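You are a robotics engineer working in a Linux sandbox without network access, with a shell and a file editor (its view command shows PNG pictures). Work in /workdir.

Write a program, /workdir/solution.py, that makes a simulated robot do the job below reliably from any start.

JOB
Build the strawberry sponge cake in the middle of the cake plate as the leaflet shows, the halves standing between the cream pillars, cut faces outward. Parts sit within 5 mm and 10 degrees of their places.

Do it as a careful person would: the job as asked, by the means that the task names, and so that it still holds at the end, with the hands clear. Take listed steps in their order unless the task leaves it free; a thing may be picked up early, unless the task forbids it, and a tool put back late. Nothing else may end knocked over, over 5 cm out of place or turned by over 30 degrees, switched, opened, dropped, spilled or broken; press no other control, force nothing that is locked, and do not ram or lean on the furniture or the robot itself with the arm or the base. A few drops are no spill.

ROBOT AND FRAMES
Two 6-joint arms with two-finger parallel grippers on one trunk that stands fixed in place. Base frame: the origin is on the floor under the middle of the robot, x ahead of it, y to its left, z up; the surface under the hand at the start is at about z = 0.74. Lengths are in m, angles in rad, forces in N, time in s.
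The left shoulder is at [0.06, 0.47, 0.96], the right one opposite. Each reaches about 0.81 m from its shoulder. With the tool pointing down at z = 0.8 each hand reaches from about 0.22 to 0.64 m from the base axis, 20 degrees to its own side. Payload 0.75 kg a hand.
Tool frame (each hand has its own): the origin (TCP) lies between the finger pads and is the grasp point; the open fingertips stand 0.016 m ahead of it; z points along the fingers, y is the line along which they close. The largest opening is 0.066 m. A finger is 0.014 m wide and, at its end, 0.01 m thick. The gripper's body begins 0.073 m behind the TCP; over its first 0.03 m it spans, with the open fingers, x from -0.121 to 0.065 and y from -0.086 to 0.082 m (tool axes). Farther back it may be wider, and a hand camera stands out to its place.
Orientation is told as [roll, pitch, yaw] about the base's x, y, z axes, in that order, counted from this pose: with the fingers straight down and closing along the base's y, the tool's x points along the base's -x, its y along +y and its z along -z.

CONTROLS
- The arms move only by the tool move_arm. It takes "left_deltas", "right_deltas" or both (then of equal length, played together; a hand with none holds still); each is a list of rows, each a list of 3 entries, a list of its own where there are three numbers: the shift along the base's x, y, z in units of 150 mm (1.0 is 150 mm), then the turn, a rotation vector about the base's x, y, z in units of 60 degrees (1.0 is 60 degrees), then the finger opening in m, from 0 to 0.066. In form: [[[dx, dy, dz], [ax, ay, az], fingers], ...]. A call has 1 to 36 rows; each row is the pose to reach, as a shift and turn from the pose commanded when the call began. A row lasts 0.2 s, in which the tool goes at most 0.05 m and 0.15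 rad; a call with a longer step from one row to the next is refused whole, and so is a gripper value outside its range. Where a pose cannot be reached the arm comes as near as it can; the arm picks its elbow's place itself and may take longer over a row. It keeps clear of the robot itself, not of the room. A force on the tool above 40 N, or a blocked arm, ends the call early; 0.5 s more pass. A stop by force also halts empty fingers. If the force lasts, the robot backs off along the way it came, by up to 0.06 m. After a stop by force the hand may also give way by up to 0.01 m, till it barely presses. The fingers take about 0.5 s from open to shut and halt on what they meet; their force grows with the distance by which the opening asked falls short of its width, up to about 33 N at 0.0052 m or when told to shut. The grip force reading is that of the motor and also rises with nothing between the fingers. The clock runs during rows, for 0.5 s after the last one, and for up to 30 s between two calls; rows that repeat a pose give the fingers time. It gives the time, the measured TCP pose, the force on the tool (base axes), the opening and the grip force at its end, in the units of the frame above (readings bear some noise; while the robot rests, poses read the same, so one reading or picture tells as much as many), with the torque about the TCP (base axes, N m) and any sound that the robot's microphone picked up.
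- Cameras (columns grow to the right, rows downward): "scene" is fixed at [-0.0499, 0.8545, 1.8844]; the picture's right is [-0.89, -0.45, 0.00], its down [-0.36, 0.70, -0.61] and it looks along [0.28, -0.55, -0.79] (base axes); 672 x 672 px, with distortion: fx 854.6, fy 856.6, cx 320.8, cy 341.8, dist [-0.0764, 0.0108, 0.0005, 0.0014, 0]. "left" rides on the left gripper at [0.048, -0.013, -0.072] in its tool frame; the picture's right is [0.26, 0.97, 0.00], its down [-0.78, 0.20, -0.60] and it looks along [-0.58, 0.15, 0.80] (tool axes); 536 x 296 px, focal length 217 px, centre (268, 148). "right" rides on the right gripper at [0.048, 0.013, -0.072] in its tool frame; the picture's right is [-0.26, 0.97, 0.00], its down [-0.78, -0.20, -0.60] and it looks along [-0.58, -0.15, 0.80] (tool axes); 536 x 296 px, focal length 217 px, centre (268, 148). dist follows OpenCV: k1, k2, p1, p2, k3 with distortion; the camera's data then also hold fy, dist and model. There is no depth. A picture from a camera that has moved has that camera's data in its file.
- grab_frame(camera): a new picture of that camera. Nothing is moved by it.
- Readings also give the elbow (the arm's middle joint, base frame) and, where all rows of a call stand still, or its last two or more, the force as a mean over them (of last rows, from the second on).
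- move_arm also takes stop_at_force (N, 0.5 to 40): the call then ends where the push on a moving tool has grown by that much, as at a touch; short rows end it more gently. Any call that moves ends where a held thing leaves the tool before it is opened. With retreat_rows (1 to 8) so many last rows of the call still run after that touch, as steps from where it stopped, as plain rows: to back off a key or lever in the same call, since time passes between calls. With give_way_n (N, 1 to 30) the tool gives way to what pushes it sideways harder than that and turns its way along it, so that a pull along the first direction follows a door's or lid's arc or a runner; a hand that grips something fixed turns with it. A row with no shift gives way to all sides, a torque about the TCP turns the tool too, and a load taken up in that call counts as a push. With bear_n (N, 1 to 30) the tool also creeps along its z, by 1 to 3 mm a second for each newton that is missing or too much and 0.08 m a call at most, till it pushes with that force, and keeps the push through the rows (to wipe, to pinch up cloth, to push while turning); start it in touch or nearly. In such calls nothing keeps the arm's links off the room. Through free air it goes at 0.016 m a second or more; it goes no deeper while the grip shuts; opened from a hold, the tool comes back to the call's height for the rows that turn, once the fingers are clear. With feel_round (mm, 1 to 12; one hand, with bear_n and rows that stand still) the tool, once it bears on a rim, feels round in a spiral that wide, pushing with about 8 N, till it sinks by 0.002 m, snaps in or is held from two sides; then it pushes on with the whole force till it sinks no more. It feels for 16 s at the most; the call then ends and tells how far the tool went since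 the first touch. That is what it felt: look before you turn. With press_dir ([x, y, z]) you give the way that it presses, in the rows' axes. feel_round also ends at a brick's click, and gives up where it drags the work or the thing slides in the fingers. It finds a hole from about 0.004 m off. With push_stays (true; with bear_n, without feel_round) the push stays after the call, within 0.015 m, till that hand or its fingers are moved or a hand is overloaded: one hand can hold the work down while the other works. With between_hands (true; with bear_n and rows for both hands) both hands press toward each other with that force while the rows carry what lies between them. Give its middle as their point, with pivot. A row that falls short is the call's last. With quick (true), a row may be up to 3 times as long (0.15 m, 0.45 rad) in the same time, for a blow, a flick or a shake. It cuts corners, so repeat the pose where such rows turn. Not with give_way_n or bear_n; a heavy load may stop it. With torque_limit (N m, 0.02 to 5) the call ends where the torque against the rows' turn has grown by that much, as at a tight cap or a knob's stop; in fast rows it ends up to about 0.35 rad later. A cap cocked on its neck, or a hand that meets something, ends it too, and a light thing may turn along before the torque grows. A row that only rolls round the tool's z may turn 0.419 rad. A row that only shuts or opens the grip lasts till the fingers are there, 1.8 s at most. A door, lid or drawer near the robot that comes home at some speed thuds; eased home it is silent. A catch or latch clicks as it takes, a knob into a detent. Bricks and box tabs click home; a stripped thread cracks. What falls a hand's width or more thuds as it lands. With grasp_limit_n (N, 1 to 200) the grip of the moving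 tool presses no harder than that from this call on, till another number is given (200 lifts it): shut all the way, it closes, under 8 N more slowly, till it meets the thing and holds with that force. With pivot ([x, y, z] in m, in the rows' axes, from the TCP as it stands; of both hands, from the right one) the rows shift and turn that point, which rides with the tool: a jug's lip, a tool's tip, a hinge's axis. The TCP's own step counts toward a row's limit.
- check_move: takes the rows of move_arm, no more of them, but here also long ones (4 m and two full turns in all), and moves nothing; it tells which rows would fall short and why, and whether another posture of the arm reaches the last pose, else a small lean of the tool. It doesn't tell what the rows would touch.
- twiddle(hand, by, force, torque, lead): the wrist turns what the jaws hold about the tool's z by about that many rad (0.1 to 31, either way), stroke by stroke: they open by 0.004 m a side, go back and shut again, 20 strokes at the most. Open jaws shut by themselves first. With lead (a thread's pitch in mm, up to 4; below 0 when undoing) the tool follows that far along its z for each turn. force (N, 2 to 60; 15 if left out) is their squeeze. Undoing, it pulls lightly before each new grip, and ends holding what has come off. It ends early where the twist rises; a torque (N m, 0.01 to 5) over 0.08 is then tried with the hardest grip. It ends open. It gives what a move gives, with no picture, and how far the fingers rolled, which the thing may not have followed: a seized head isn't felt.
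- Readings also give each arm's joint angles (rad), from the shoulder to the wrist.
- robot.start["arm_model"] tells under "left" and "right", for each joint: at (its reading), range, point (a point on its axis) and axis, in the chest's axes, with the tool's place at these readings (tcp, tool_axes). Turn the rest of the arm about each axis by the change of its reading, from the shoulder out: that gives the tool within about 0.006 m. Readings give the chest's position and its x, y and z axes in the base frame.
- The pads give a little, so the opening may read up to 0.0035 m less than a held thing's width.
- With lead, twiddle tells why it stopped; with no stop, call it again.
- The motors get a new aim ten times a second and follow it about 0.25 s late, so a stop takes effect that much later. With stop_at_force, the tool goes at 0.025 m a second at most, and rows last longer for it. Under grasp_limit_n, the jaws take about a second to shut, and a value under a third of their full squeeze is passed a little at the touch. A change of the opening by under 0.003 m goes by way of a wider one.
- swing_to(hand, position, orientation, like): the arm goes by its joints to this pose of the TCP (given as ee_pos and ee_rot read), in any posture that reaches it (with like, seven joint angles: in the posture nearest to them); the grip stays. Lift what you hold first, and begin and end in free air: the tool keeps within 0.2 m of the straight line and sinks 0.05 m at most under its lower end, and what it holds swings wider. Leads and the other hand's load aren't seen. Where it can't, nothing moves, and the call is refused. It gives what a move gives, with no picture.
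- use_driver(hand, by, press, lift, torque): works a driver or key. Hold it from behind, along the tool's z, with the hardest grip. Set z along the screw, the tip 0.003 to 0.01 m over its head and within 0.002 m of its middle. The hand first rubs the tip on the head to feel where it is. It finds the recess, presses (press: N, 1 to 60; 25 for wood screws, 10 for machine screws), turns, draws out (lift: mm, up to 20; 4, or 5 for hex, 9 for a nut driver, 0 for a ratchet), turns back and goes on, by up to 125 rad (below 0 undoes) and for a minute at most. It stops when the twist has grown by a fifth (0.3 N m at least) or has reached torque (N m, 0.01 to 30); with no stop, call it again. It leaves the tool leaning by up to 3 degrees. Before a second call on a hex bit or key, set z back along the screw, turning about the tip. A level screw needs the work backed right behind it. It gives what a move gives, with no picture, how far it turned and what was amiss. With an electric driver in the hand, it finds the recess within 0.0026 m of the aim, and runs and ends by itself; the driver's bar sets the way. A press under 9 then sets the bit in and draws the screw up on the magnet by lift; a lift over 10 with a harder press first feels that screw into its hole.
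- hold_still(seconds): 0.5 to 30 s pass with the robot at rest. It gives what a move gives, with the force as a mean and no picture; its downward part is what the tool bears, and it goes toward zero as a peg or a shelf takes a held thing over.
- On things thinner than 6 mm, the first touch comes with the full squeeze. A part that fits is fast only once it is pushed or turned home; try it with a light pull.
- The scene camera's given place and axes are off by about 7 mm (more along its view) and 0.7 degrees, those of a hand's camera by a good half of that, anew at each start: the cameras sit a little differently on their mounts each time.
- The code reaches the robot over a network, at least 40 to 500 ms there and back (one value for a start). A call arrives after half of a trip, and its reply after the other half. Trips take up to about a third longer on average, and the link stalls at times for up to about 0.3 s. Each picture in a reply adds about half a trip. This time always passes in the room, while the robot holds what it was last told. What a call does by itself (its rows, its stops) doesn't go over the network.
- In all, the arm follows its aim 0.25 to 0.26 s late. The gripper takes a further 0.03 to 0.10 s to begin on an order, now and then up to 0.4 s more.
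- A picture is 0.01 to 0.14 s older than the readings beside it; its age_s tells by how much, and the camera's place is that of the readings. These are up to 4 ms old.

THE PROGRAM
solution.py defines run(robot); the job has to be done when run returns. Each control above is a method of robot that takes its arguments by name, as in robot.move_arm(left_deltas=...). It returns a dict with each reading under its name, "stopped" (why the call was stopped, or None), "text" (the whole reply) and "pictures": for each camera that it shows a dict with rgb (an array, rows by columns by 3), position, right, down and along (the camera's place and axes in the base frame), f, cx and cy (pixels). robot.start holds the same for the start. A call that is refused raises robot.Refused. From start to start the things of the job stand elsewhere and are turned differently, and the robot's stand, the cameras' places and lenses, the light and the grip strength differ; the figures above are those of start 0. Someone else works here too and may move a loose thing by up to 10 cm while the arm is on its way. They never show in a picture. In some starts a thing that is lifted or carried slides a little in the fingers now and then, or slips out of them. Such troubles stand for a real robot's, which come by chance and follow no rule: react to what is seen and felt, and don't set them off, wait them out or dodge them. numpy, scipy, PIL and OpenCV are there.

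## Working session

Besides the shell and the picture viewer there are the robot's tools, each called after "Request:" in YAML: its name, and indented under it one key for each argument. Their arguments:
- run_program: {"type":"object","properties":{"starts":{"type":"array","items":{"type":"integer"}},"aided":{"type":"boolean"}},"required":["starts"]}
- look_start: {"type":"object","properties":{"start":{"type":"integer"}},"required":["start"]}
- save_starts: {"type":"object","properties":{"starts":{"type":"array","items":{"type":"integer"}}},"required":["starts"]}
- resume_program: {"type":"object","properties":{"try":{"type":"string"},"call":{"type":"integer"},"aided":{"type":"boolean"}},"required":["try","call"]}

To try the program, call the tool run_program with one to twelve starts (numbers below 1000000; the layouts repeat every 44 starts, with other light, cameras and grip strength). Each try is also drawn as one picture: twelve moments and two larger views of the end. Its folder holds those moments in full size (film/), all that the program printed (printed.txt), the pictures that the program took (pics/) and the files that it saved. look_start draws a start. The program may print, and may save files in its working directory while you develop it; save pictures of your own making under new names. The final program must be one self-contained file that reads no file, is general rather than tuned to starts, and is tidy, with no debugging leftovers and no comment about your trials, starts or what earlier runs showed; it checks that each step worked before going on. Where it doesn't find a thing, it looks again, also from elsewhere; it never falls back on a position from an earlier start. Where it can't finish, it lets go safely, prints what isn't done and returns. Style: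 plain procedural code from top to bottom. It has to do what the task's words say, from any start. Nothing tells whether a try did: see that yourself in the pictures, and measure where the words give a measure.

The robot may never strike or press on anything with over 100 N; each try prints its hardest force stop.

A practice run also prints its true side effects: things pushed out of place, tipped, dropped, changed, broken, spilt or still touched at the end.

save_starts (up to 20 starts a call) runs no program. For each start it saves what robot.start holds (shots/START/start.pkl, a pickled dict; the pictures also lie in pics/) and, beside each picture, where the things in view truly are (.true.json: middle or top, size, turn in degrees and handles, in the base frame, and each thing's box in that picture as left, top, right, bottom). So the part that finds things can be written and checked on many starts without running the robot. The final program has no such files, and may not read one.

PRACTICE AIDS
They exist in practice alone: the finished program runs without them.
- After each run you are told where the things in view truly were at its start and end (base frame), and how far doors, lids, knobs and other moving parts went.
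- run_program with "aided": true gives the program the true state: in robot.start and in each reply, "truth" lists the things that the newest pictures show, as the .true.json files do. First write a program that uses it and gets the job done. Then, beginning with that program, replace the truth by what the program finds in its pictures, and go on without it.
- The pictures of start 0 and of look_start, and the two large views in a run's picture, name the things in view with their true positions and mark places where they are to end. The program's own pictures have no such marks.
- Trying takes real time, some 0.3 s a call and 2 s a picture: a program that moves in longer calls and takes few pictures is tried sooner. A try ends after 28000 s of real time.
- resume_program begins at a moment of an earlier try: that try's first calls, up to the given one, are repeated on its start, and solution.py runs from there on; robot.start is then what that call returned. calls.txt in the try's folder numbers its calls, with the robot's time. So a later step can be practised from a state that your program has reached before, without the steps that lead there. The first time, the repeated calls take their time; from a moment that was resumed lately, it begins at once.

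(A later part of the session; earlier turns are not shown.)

View /workdir/view/a.png

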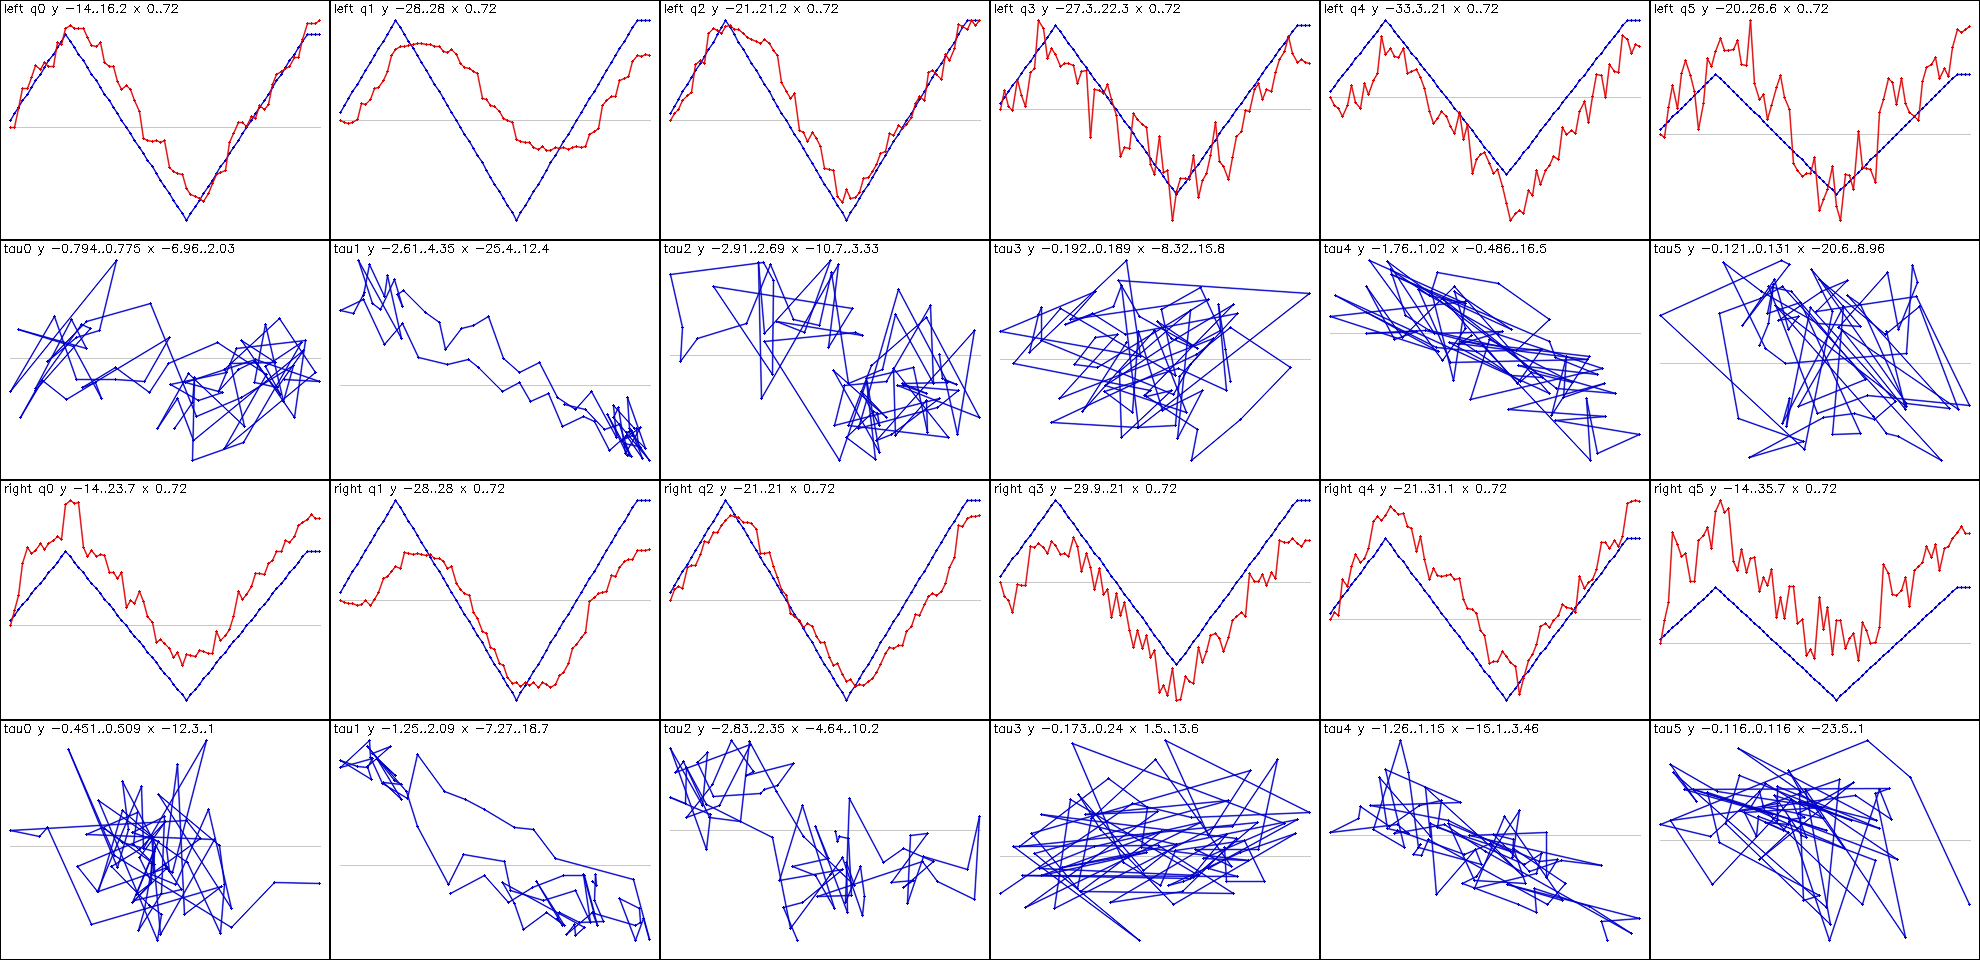

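```bash
cd /workdir && ls && ls dev runs view | head -120 && cat dev/m1.py
```

```text
dev
pics
runs
shots
solution.py
start0
view
dev:
arm0.py
base0.py
c1.py
c2.py
c3.py
cal_006_start49.pkl
cal_006_start5.pkl
cal_006_start93.pkl
e1.py
kin.py
lay.py
m1.py
mont.py
overview.py
p1.py
p2.py
p3.py
p4.py
plot.py

runs:
002_start1
003_start2
004_start5
006_start49
006_start5
006_start93
007_start5
008_start15
008_start25
009_start5
010_start5

view:
a.png
b.png
c.png
leaf1.png
leaf2.png
leaf3.png
leaf4.png
leaf5.png
leaf6.png
import numpy as np, cv2, pickle, time
from scipy.spatial.transform import Rotation as Rot
from types import SimpleNamespace
np.set_printoptions(precision=1,suppress=True,linewidth=170)
SHOULDER={'left':np.array([.06,.47,.96]),'right':np.array([.06,-.47,.96])}
UP,FORE,HAND,KINK=np.hypot(.3,.06),.3,.1997,np.arctan2(.06,.3)
DOWN=np.diag([-1.,1,-1])
PLAY=np.array([2.5,12,7,3.5,3.5,2])*1e-3
S=SimpleNamespace()
def rz(a): c,s=np.cos(a),np.sin(a); return np.array([[c,-s,0],[s,c,0],[0,0,1.]])
def ry(a): c,s=np.cos(a),np.sin(a); return np.array([[c,0,s],[0,1.,0],[-s,0,c]])
def rx(a): c,s=np.cos(a),np.sin(a); return np.array([[1.,0,0],[0,c,-s],[0,s,c]])
def att(heading,tilt,roll=0): return rz(heading)@ry(-tilt)@rx(roll)@DOWN
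def deg(*a): return att(*np.radians(a))
def wrap(a): return (a+np.pi)%(2*np.pi)-np.pi
def fk(h,q):
    A=rz(q[0]); e=A@ry(q[1]+KINK)[:,2]*UP; B=A@ry(q[1]+q[2]); w=SHOULDER[h]+e+B[:,2]*FORE
    R=B@rz(q[3])@ry(q[4])@rz(q[5])
    return w+HAND*R[:,2],R
def ik(h,p,R):
    w=p-HAND*R[:,2]-SHOULDER[h]; d=min(np.linalg.norm(w),0.6)
    bend=np.arccos(np.clip((d*d-UP*UP-FORE*FORE)/(2*UP*FORE),-1,1))
    q0=np.arctan2(w[1],w[0]); q1=np.arctan2(np.hypot(w[0],w[1]),w[2])-np.arctan2(FORE*np.sin(bend),UP+FORE*np.cos(bend))-KINK; q2=bend+KINK
    M=(rz(q0)@ry(q1+q2)).T@R
    return np.array([q0,q1,q2,np.arctan2(M[1,2],M[0,2]),np.arccos(M[2,2]),np.arctan2(M[2,1],-M[2,0])])
def joints(h):
    return ik(h,np.array(S.last[h+'_ee_pos']),Rot.from_euler('xyz',S.last[h+'_ee_rot']).as_matrix()@DOWN)
def pose(h): return fk(h,joints(h)+S.off[h])
def sag(q):
    fore=np.sin(q[1]+q[2])
    return 1e-3*np.array([0,-11*np.sin(q[1]+KINK)-11*fore,-8*fore,8*fore*np.sin(q[3])*np.sin(q[4]),0,0])
def euler(h,p,R):
    r,t,y=Rot.from_matrix(R@DOWN).as_euler('xyz'); w=p-HAND*R[:,2]-SHOULDER[h]; az=np.arctan2(w[1],w[0])
    return np.array([az+wrap(y-az),-t,r])
def line(h,a,b,step):
    e0,e1=euler(h,*a),euler(h,*b)
    n=int(max(np.linalg.norm(b[0]-a[0])/step,np.linalg.norm(e1-e0)/min(0.12,step*8)))+1
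    return [ik(h,a[0]+(b[0]-a[0])*k/n,att(*(e0+(e1-e0)*k/n)))-S.off[h] for k in range(1,n+1)]
def drive(h,path,relax=True,**kw):
    for i in range(0,len(path),30):
        part=path[i:i+30]; last=i+30>=len(path)
        q0=joints(h); lead=S.lead[h].copy(); cmd=[q0+lead+sag(q0)]; prev=q0; moved=np.zeros(6)
        for q in part:
            d=q-prev; prev=q
            moved=np.where(moved*d>0,moved+d,d)
            lead=np.where(abs(moved)>1e-3,PLAY*np.sign(moved),lead)
            cmd.append(q+lead+sag(q))
        edge=cmd[-1]
        if relax and last: cmd+=[edge,edge-lead*0.8]
        P=[fk(h,c) for c in cmd]; rows=[]; a=np.zeros(6)
        for p,R in P[1:]:
            b=np.r_[p-P[0][0],Rot.from_matrix(R@P[0][1].T).as_rotvec()]
            n=int(max(np.linalg.norm((b-a)[:3])/0.049,np.linalg.norm((b-a)[3:])/0.145))+1 if np.linalg.norm((b-a)[3:])<3 else 1
            for k in range(1,n+1):
                c=a+(b-a)*k/n; rows.append([list(c[:3]/0.15),list(c[3:]/(np.pi/3)),S.grip[h]])
            a=b
        S.last=S.robot.move_arm(**{h+'_deltas':rows[:36]},**kw)
        q=joints(h)
        held=np.clip(edge-q-sag(q),-PLAY,PLAY)
        S.lead[h]=np.where((abs(moved)>4e-3)&(abs(q-q0)>2e-3),lead,held)+cmd[-1]-edge
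        if S.last['stopped']: log('stopped',S.last['stopped']); break
def move(h,p,R,step=0.03,tol=None,**kw):
    p=np.array(p,float)
    for i in range(4):
        drive(h,line(h,pose(h),(p,R),step),**kw)
        q,Q=pose(h)
        log(' move' if i==0 else '   fix',h,np.round(p*1e3),'err',(q-p)*1e3,np.degrees(Rot.from_matrix(Q@R.T).as_rotvec()),'F',np.round(S.last[h+'_contact_force']))
        if tol is None or np.linalg.norm(q-p)<tol: break
def grip(h,g,**kw):
    S.grip[h]=g; S.last=S.robot.move_arm(**{h+'_deltas':[[[0,0,0],[0,0,0],g]]*2},**kw)
    log(' grip',g,S.last[h+'_gripper_width'],S.last[h+'_grip_force'],S.last['stopped'])
def snap(c,name=None):
    r=S.robot.grab_frame(camera=c); r['state']=S.last; r['pose']={h:pose(h) for h in SHOULDER}
    S.log.append((c,name,r))
    if name: cv2.imwrite(name+'.png',r['pictures'][c]['rgb'][:,:,::-1])
    return r
def log(*a): print(*a,file=S.file,flush=True)
def init(robot):
    S.robot=robot; S.last=robot.start; S.grip={'left':0.066,'right':0.066}; S.log=[]; S.file=open('log.txt','w')
    S.lead={h:np.zeros(6) for h in SHOULDER}
    S.off={'left':np.radians([-0.54,0.4,0.56,1.85,-0.82,1.81]),'right':np.radians([0.11,0.06,0.33,-0.1,-0.74,1.03])}
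def true(name,near=None):
    T=[t for c in ('scene','left','right') for t in S.robot.grab_frame(camera=c)['truth'] if t['name']==name]
    if near is not None: T.sort(key=lambda t:np.linalg.norm(np.array(t['centre'])[:2]-near[:2]))
    t=T[0] if T else None
    log('TRUE',name,t and (t['centre'],t['yaw'],t['tilt'],t['size'],t['foot_top_z']))
    return t
def park(h): move(h,[0.2,0.55 if h=='left' else -0.55,1.05],deg(0,0),0.045)
```

View /workdir/start0/pics/000_scene.png

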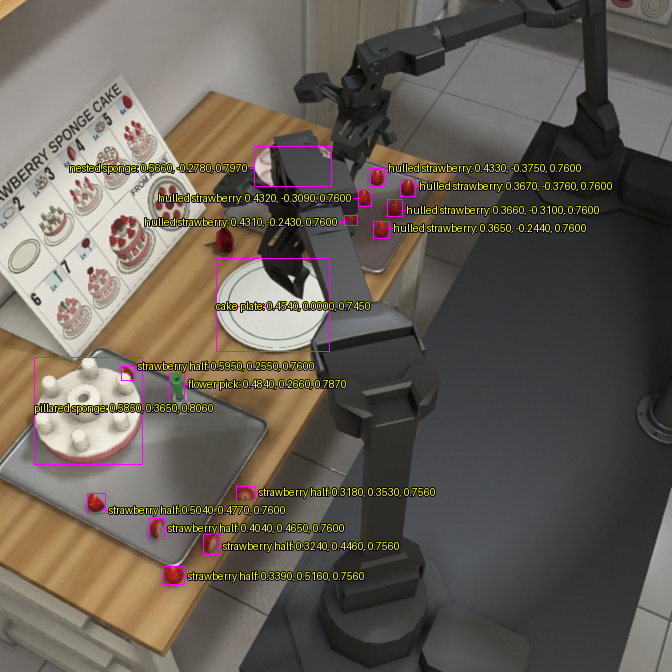

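```bash
cd /workdir && ls runs/004_start5 runs/009_start5 runs/010_start5 && cat dev/lay.py dev/mont.py && cat shots/0/*.true.json | head -c 3000; ls shots/0 shots/0/pics
```

```text
runs/004_start5:
calls.txt
film
film.png
leaf1.png
leaf2.png
leaf3.png
leaf4.png
leaf5.png
leaf6.png
log.pkl
nest1.png
nest2.png
nest3.png
nest4.png
pick1.png
pics
pil1.png
pil2.png
pil3.png
pil4.png
printed.txt
rose1.png
solution.py

runs/009_start5:
calls.txt
film
film.png
g0.png
g1.png
g2.png
g3.png
g4.png
g5.png
log.pkl
log.txt
pics
printed.txt
solution.py

runs/010_start5:
calls.txt
film
film.png
log.txt
out.pkl
pics
printed.txt
solution.py
import json,pickle,numpy as np,cv2
def things(i):
    th={}
    for c in ['scene','left','right']:
        for t in json.load(open(f'/workdir/shots/{i}/pics/000_{c}.true.json'))['things']:
            th[(t['name'],tuple(t['centre']))]=t
    return list(th.values())
def start(i): return pickle.load(open(f'/workdir/shots/{i}/start.pkl','rb'))
def proj(p,X):
    X=np.asarray(X,float)-p['position']; x=X@p['right']/(X@p['along']); y=X@p['down']/(X@p['along'])
    if 'dist' in p:
        k1,k2,p1,p2,k3=p['dist']; r=x*x+y*y; s=1+k1*r+k2*r*r
        x,y=x*s+2*p1*x*y+p2*(r+2*x*x),y*s+p1*(r+2*y*y)+2*p2*x*y
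    return np.stack([p['cx']+p['f']*x,p['cy']+p.get('fy',p['f'])*y],-1)
def ortho(p,x0,x1,y0,y1,z,res):
    xs=np.arange(x1,x0,-res);ys=np.arange(y1,y0,-res)
    X=np.stack(np.broadcast_arrays(xs[:,None],ys[None,:],z),-1)
    uv=proj(p,X).astype(np.float32)
    return cv2.remap(p['rgb'],uv[...,0],uv[...,1],cv2.INTER_CUBIC)
import cv2,numpy as np,sys
out,cols,sc=sys.argv[1],int(sys.argv[2]),float(sys.argv[3])
ims=[cv2.imread(f) for f in sys.argv[4:]]
ims=[cv2.resize(i,None,fx=sc,fy=sc,interpolation=cv2.INTER_CUBIC if sc>1 else cv2.INTER_AREA) for i in ims]
H=max(i.shape[0] for i in ims);W=max(i.shape[1] for i in ims)
ims=[cv2.putText(cv2.copyMakeBorder(i,0,H-i.shape[0]+2,0,W-i.shape[1]+2,0),f.split('/')[-1][:-4],(3,14),0,0.5,(0,255,255),1) for i,f in zip(ims,sys.argv[4:])]
while len(ims)%cols: ims.append(np.zeros_like(ims[0]))
cv2.imwrite(out,np.vstack([np.hstack(ims[k:k+cols]) for k in range(0,len(ims),cols)]))
shots/0:
pics
start.pkl

shots/0/pics:
000_left.json
000_left.png
000_left.true.json
000_right.json
000_right.png
000_right.true.json
000_scene.json
000_scene.png
000_scene.true.jsoncat: 'shots/0/*.true.json': No such file or directory
```

View /workdir/runs/010_start5/film.png

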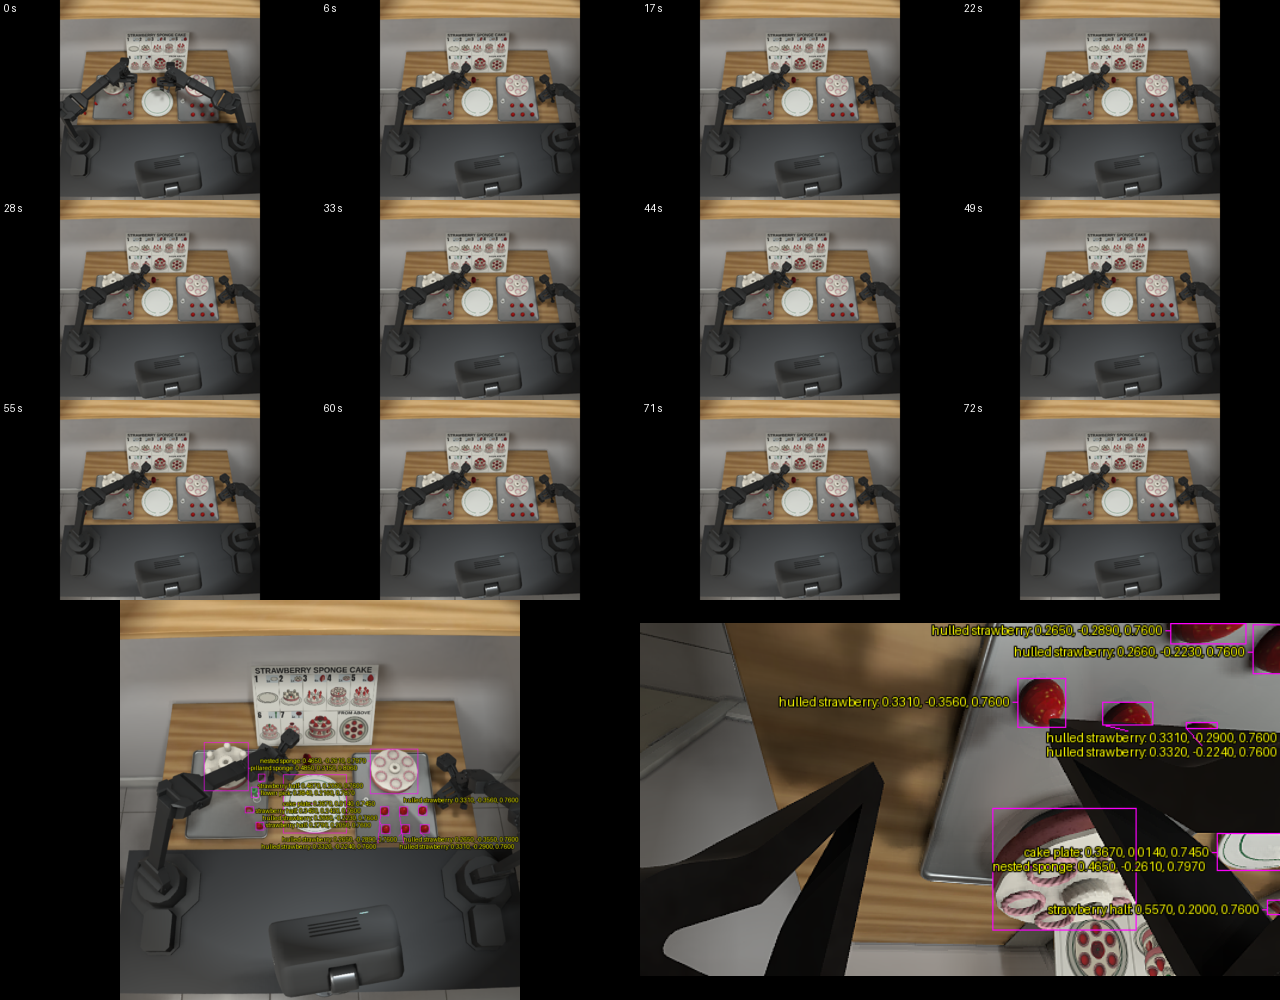

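```bash
cd /workdir && python dev/mont.py view/a.png 2 1.4 runs/004_start5/leaf{1,2,3,4,5,6}.png && python dev/mont.py view/b.png 2 1.4 runs/004_start5/{pil1,pil2,pil3,nest1,pick1,rose1}.png
```

```text
(no output)
```

View /workdir/view/a.png

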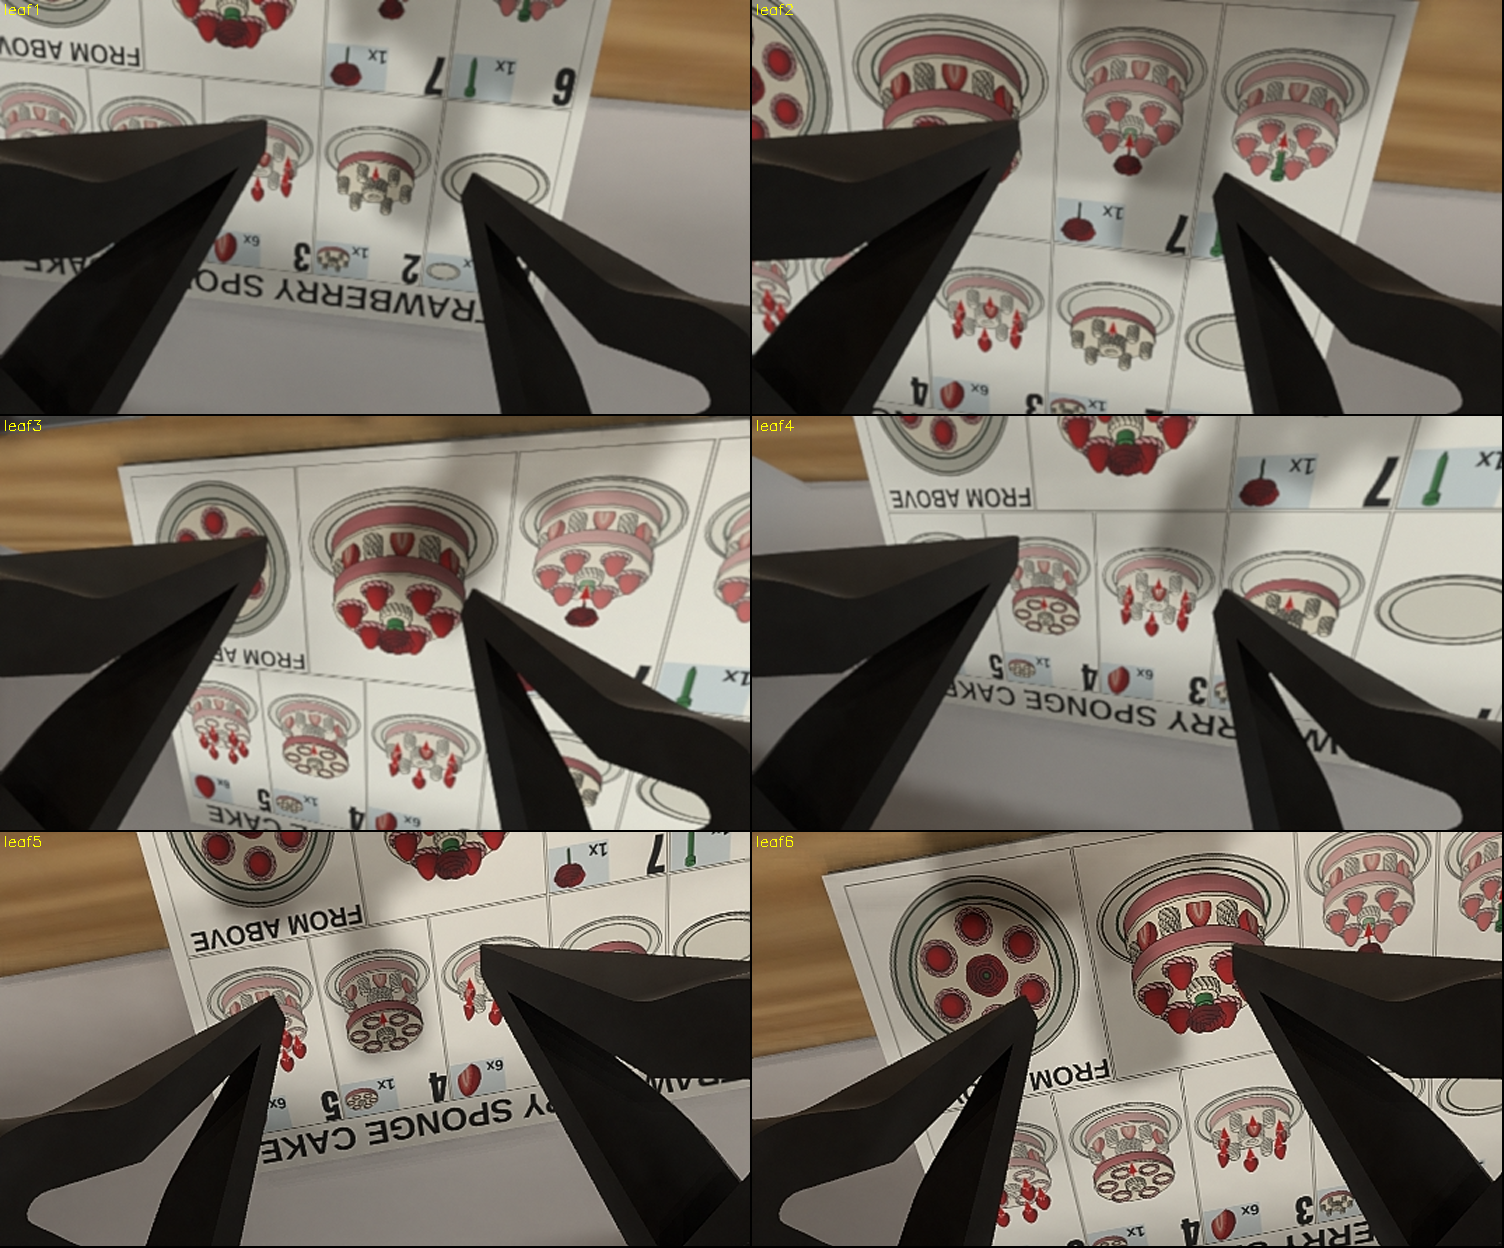

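View /workdir/view/b.png

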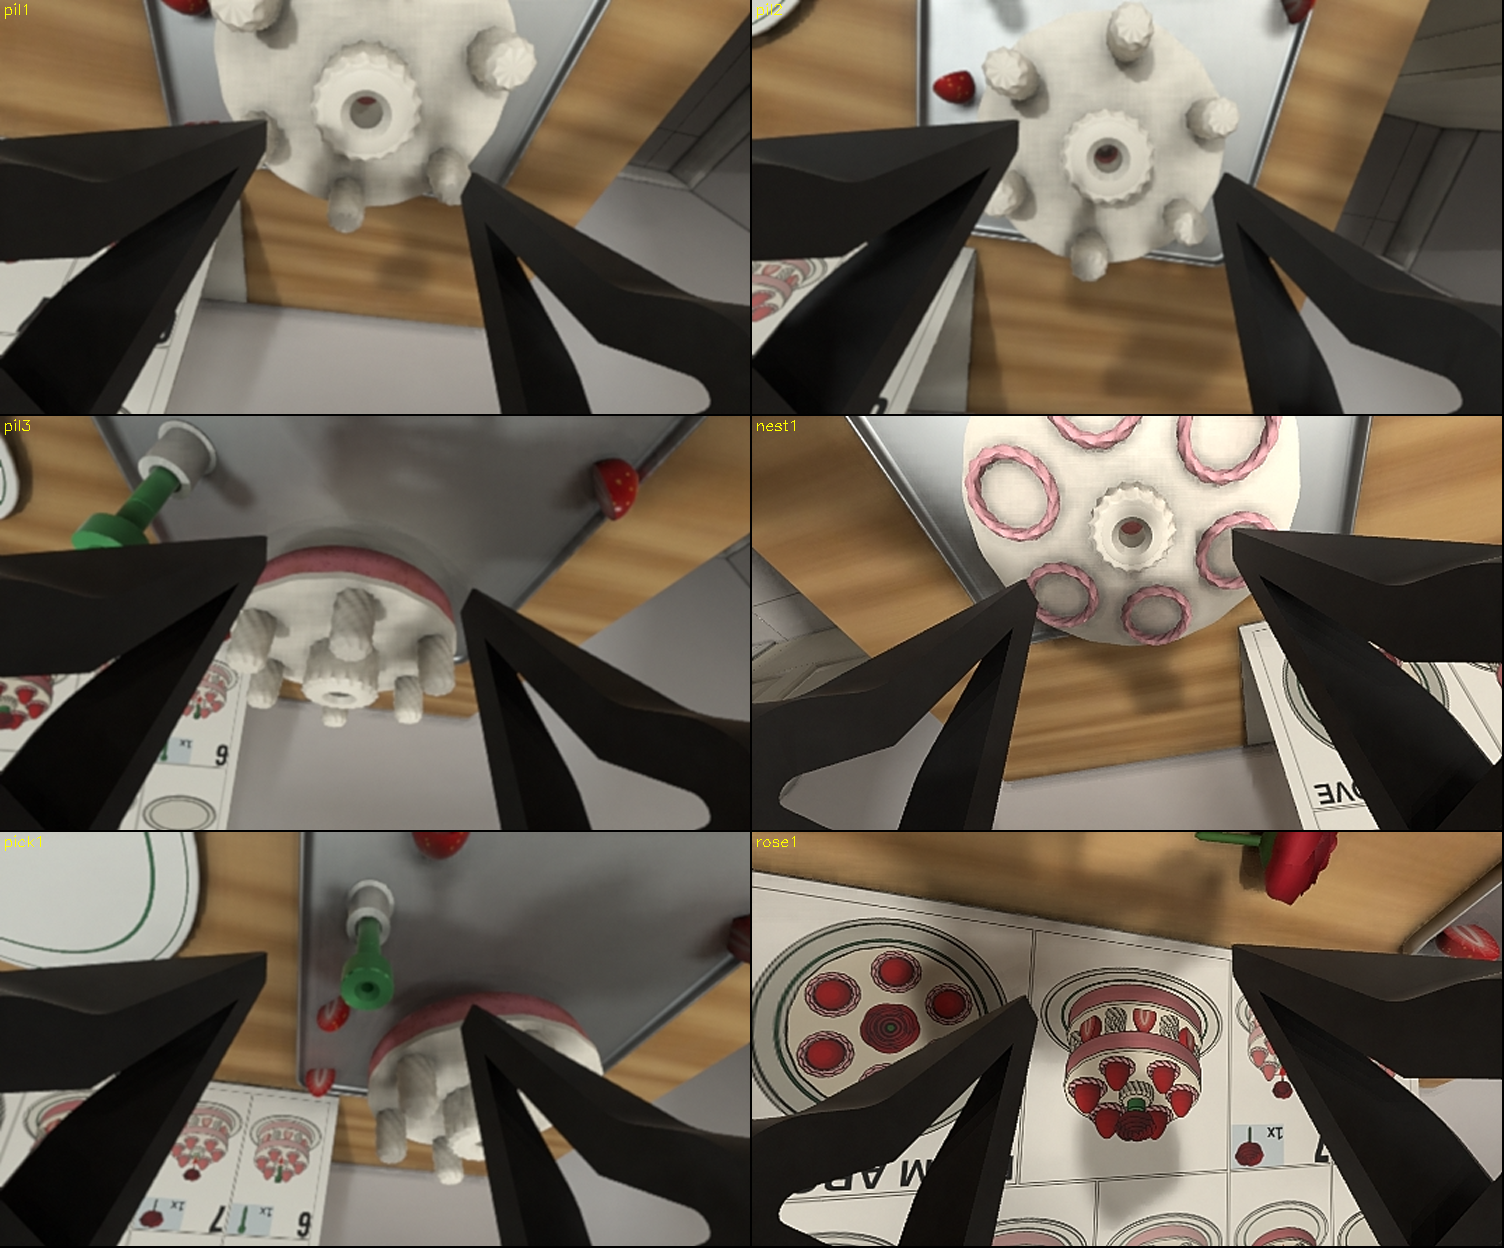

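```bash
cd /workdir && cat > dev/l1.py <<'E'
import cv2,numpy as np
a=cv2.imread('runs/004_start5/leaf6.png')[5:155,240:400][::-1,::-1]
b=cv2.imread('runs/004_start5/rose1.png')[85:235,195:355][::-1,::-1]
c=cv2.imread('runs/004_start5/leaf3.png')[35:185,210:370][::-1,::-1]
d=cv2.imread('runs/004_start5/leaf6.png')[160:260,295:402][::-1,::-1]
f=lambda i:cv2.resize(i,(720,675),interpolation=cv2.INTER_LANCZOS4)
cv2.imwrite('view/a.png',np.vstack([np.hstack([f(a),f(b)]),np.hstack([f(c),f(d)])]))
E
python dev/l1.py
```

```text
(no output)
```

View /workdir/view/a.png

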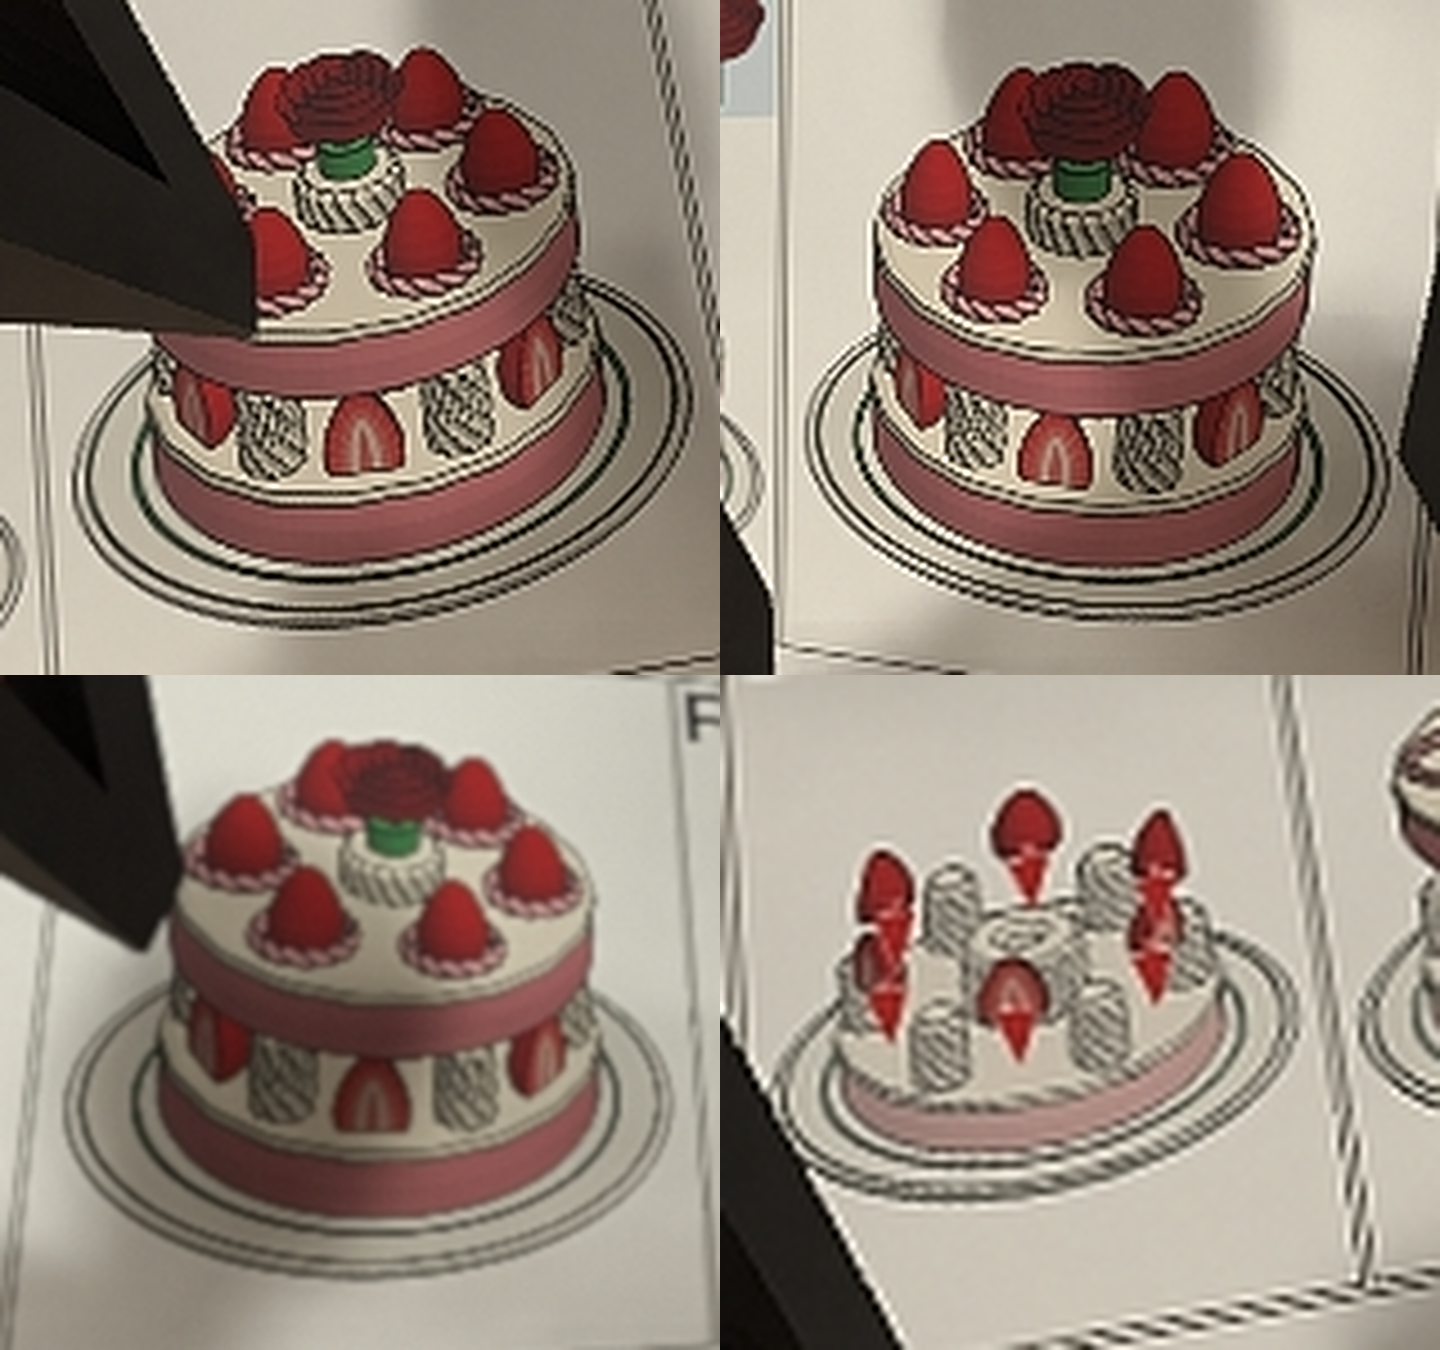

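```bash
cd /workdir && cat dev/e1.py dev/p4.py dev/plot.py; python dev/mont.py view/b.png 2 1.3 runs/009_start5/g{0,1,2,3,4,5}.png; for d in runs/006*; do stat -c '%y %n' $d/log.pkl $d/solution.py; tail -1 $d/calls.txt; done; python dev/p4.py
```

```text
def run(robot):
    init(robot)
    move('left',[0.47,0.10,0.85],deg(-40,30),0.04); move('right',[0.35,-0.42,0.86],deg(30,10),0.04)
    out=[]; q0={h:joints(h) for h in SHOULDER}; c={h:q0[h].copy() for h in SHOULDER}
    step=np.array([1,2,1.5,1.5,1.5,1])*1e-3
    for s in [1]*14+[-1]*28+[1]*28+[0]*3:
        a={}
        for h in SHOULDER:
            p0,R0=fk(h,c[h]); c[h]=c[h]+s*step; p,R=fk(h,c[h])
            a[h+'_deltas']=[[list((p-p0)/0.15),list(Rot.from_matrix(R@R0.T).as_rotvec()/(np.pi/3)),0.066]]
        S.last=robot.move_arm(**a)
        out.append({h:(c[h]-q0[h],joints(h),S.last[h+'_contact_force'],S.last[h+'_ft_torque'],S.last[h+'_joint angles']) for h in SHOULDER})
    pickle.dump(out,open('out.pkl','wb'))
import sys; sys.path.insert(0,'dev')
from plot import *
exec(open('dev/m1.py').read())
out=pickle.load(open(sys.argv[1],'rb')); ims=[]
def jac(h,q):
    p,R=fk(h,q); J=[]
    for j in range(6):
        a,A=fk(h,q+np.eye(6)[j]*1e-6); J.append(np.r_[a-p,Rot.from_matrix(A@R.T).as_rotvec()]*1e6)
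    return np.array(J).T
for h in SHOULDER:
    C=np.array([o[h][0] for o in out])*1e3; Q=np.array([o[h][1] for o in out]); T=np.array([jac(h,o[h][1]).T@np.r_[o[h][2],o[h][3]] for o in out]); Q=(Q-Q[0])*1e3; t=np.arange(len(C))
    ims+=[panel([(t,C[:,j]),(t,Q[:,j])],f'{h} q{j}') for j in range(6)]
    ims+=[panel([((C-Q)[:,j],T[:,j])],f'tau{j}') for j in range(6)]
grid(ims,6,'view/a.png')
import cv2,numpy as np
COL=[(200,0,0),(0,0,220),(0,150,0),(0,140,220),(150,0,150),(0,0,0)]
def panel(series,title='',W=330,H=240):
    im=np.full((H,W,3),255,np.uint8); xs=np.concatenate([s[0] for s in series]); ys=np.concatenate([s[1] for s in series])
    x0,x1,y0,y1=xs.min(),xs.max()+1e-9,ys.min(),ys.max()+1e-9
    f=lambda x,y:np.stack([10+(W-20)*(np.asarray(x)-x0)/(x1-x0),H-20-(H-40)*(np.asarray(y)-y0)/(y1-y0)],-1).astype(np.int32)
    if y0<0<y1: cv2.line(im,tuple(f(x0,0)),tuple(f(x1,0)),(200,200,200))
    for s,c in zip(series,COL):
        P=f(*s[:2])
        if len(s)<3: cv2.polylines(im,[P],False,c,1,cv2.LINE_AA)
        for p in P: cv2.circle(im,tuple(p),1,c,-1)
    cv2.putText(im,f'{title} y {y0:.3g}..{y1:.3g} x {x0:.3g}..{x1:.3g}',(3,12),0,0.4,(0,0,0),1); cv2.rectangle(im,(0,0),(W-1,H-1),(0,0,0))
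    return im
def grid(ims,cols,path):
    ims=list(ims)
    while len(ims)%cols: ims.append(np.zeros_like(ims[0]))
    cv2.imwrite(path,np.vstack([np.hstack(ims[k:k+cols]) for k in range(0,len(ims),cols)]))
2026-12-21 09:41:27.604410874 +0000 runs/006_start49/log.pkl
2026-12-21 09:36:01.346375671 +0000 runs/006_start49/solution.py
192 210.6 s move_arm
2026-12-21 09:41:28.668410911 +0000 runs/006_start5/log.pkl
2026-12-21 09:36:01.228418881 +0000 runs/006_start5/solution.py
192 210.5 s move_arm
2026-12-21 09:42:32.416413108 +0000 runs/006_start93/log.pkl
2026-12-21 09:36:01.320356617 +0000 runs/006_start93/solution.py
192 273.3 s move_armTraceback (most recent call last):
  File "/workdir/dev/p4.py", line 4, in <module>
    out=pickle.load(open(sys.argv[1],'rb')); ims=[]
                         ~~~~~~~~^^^
IndexError: list index out of range
```

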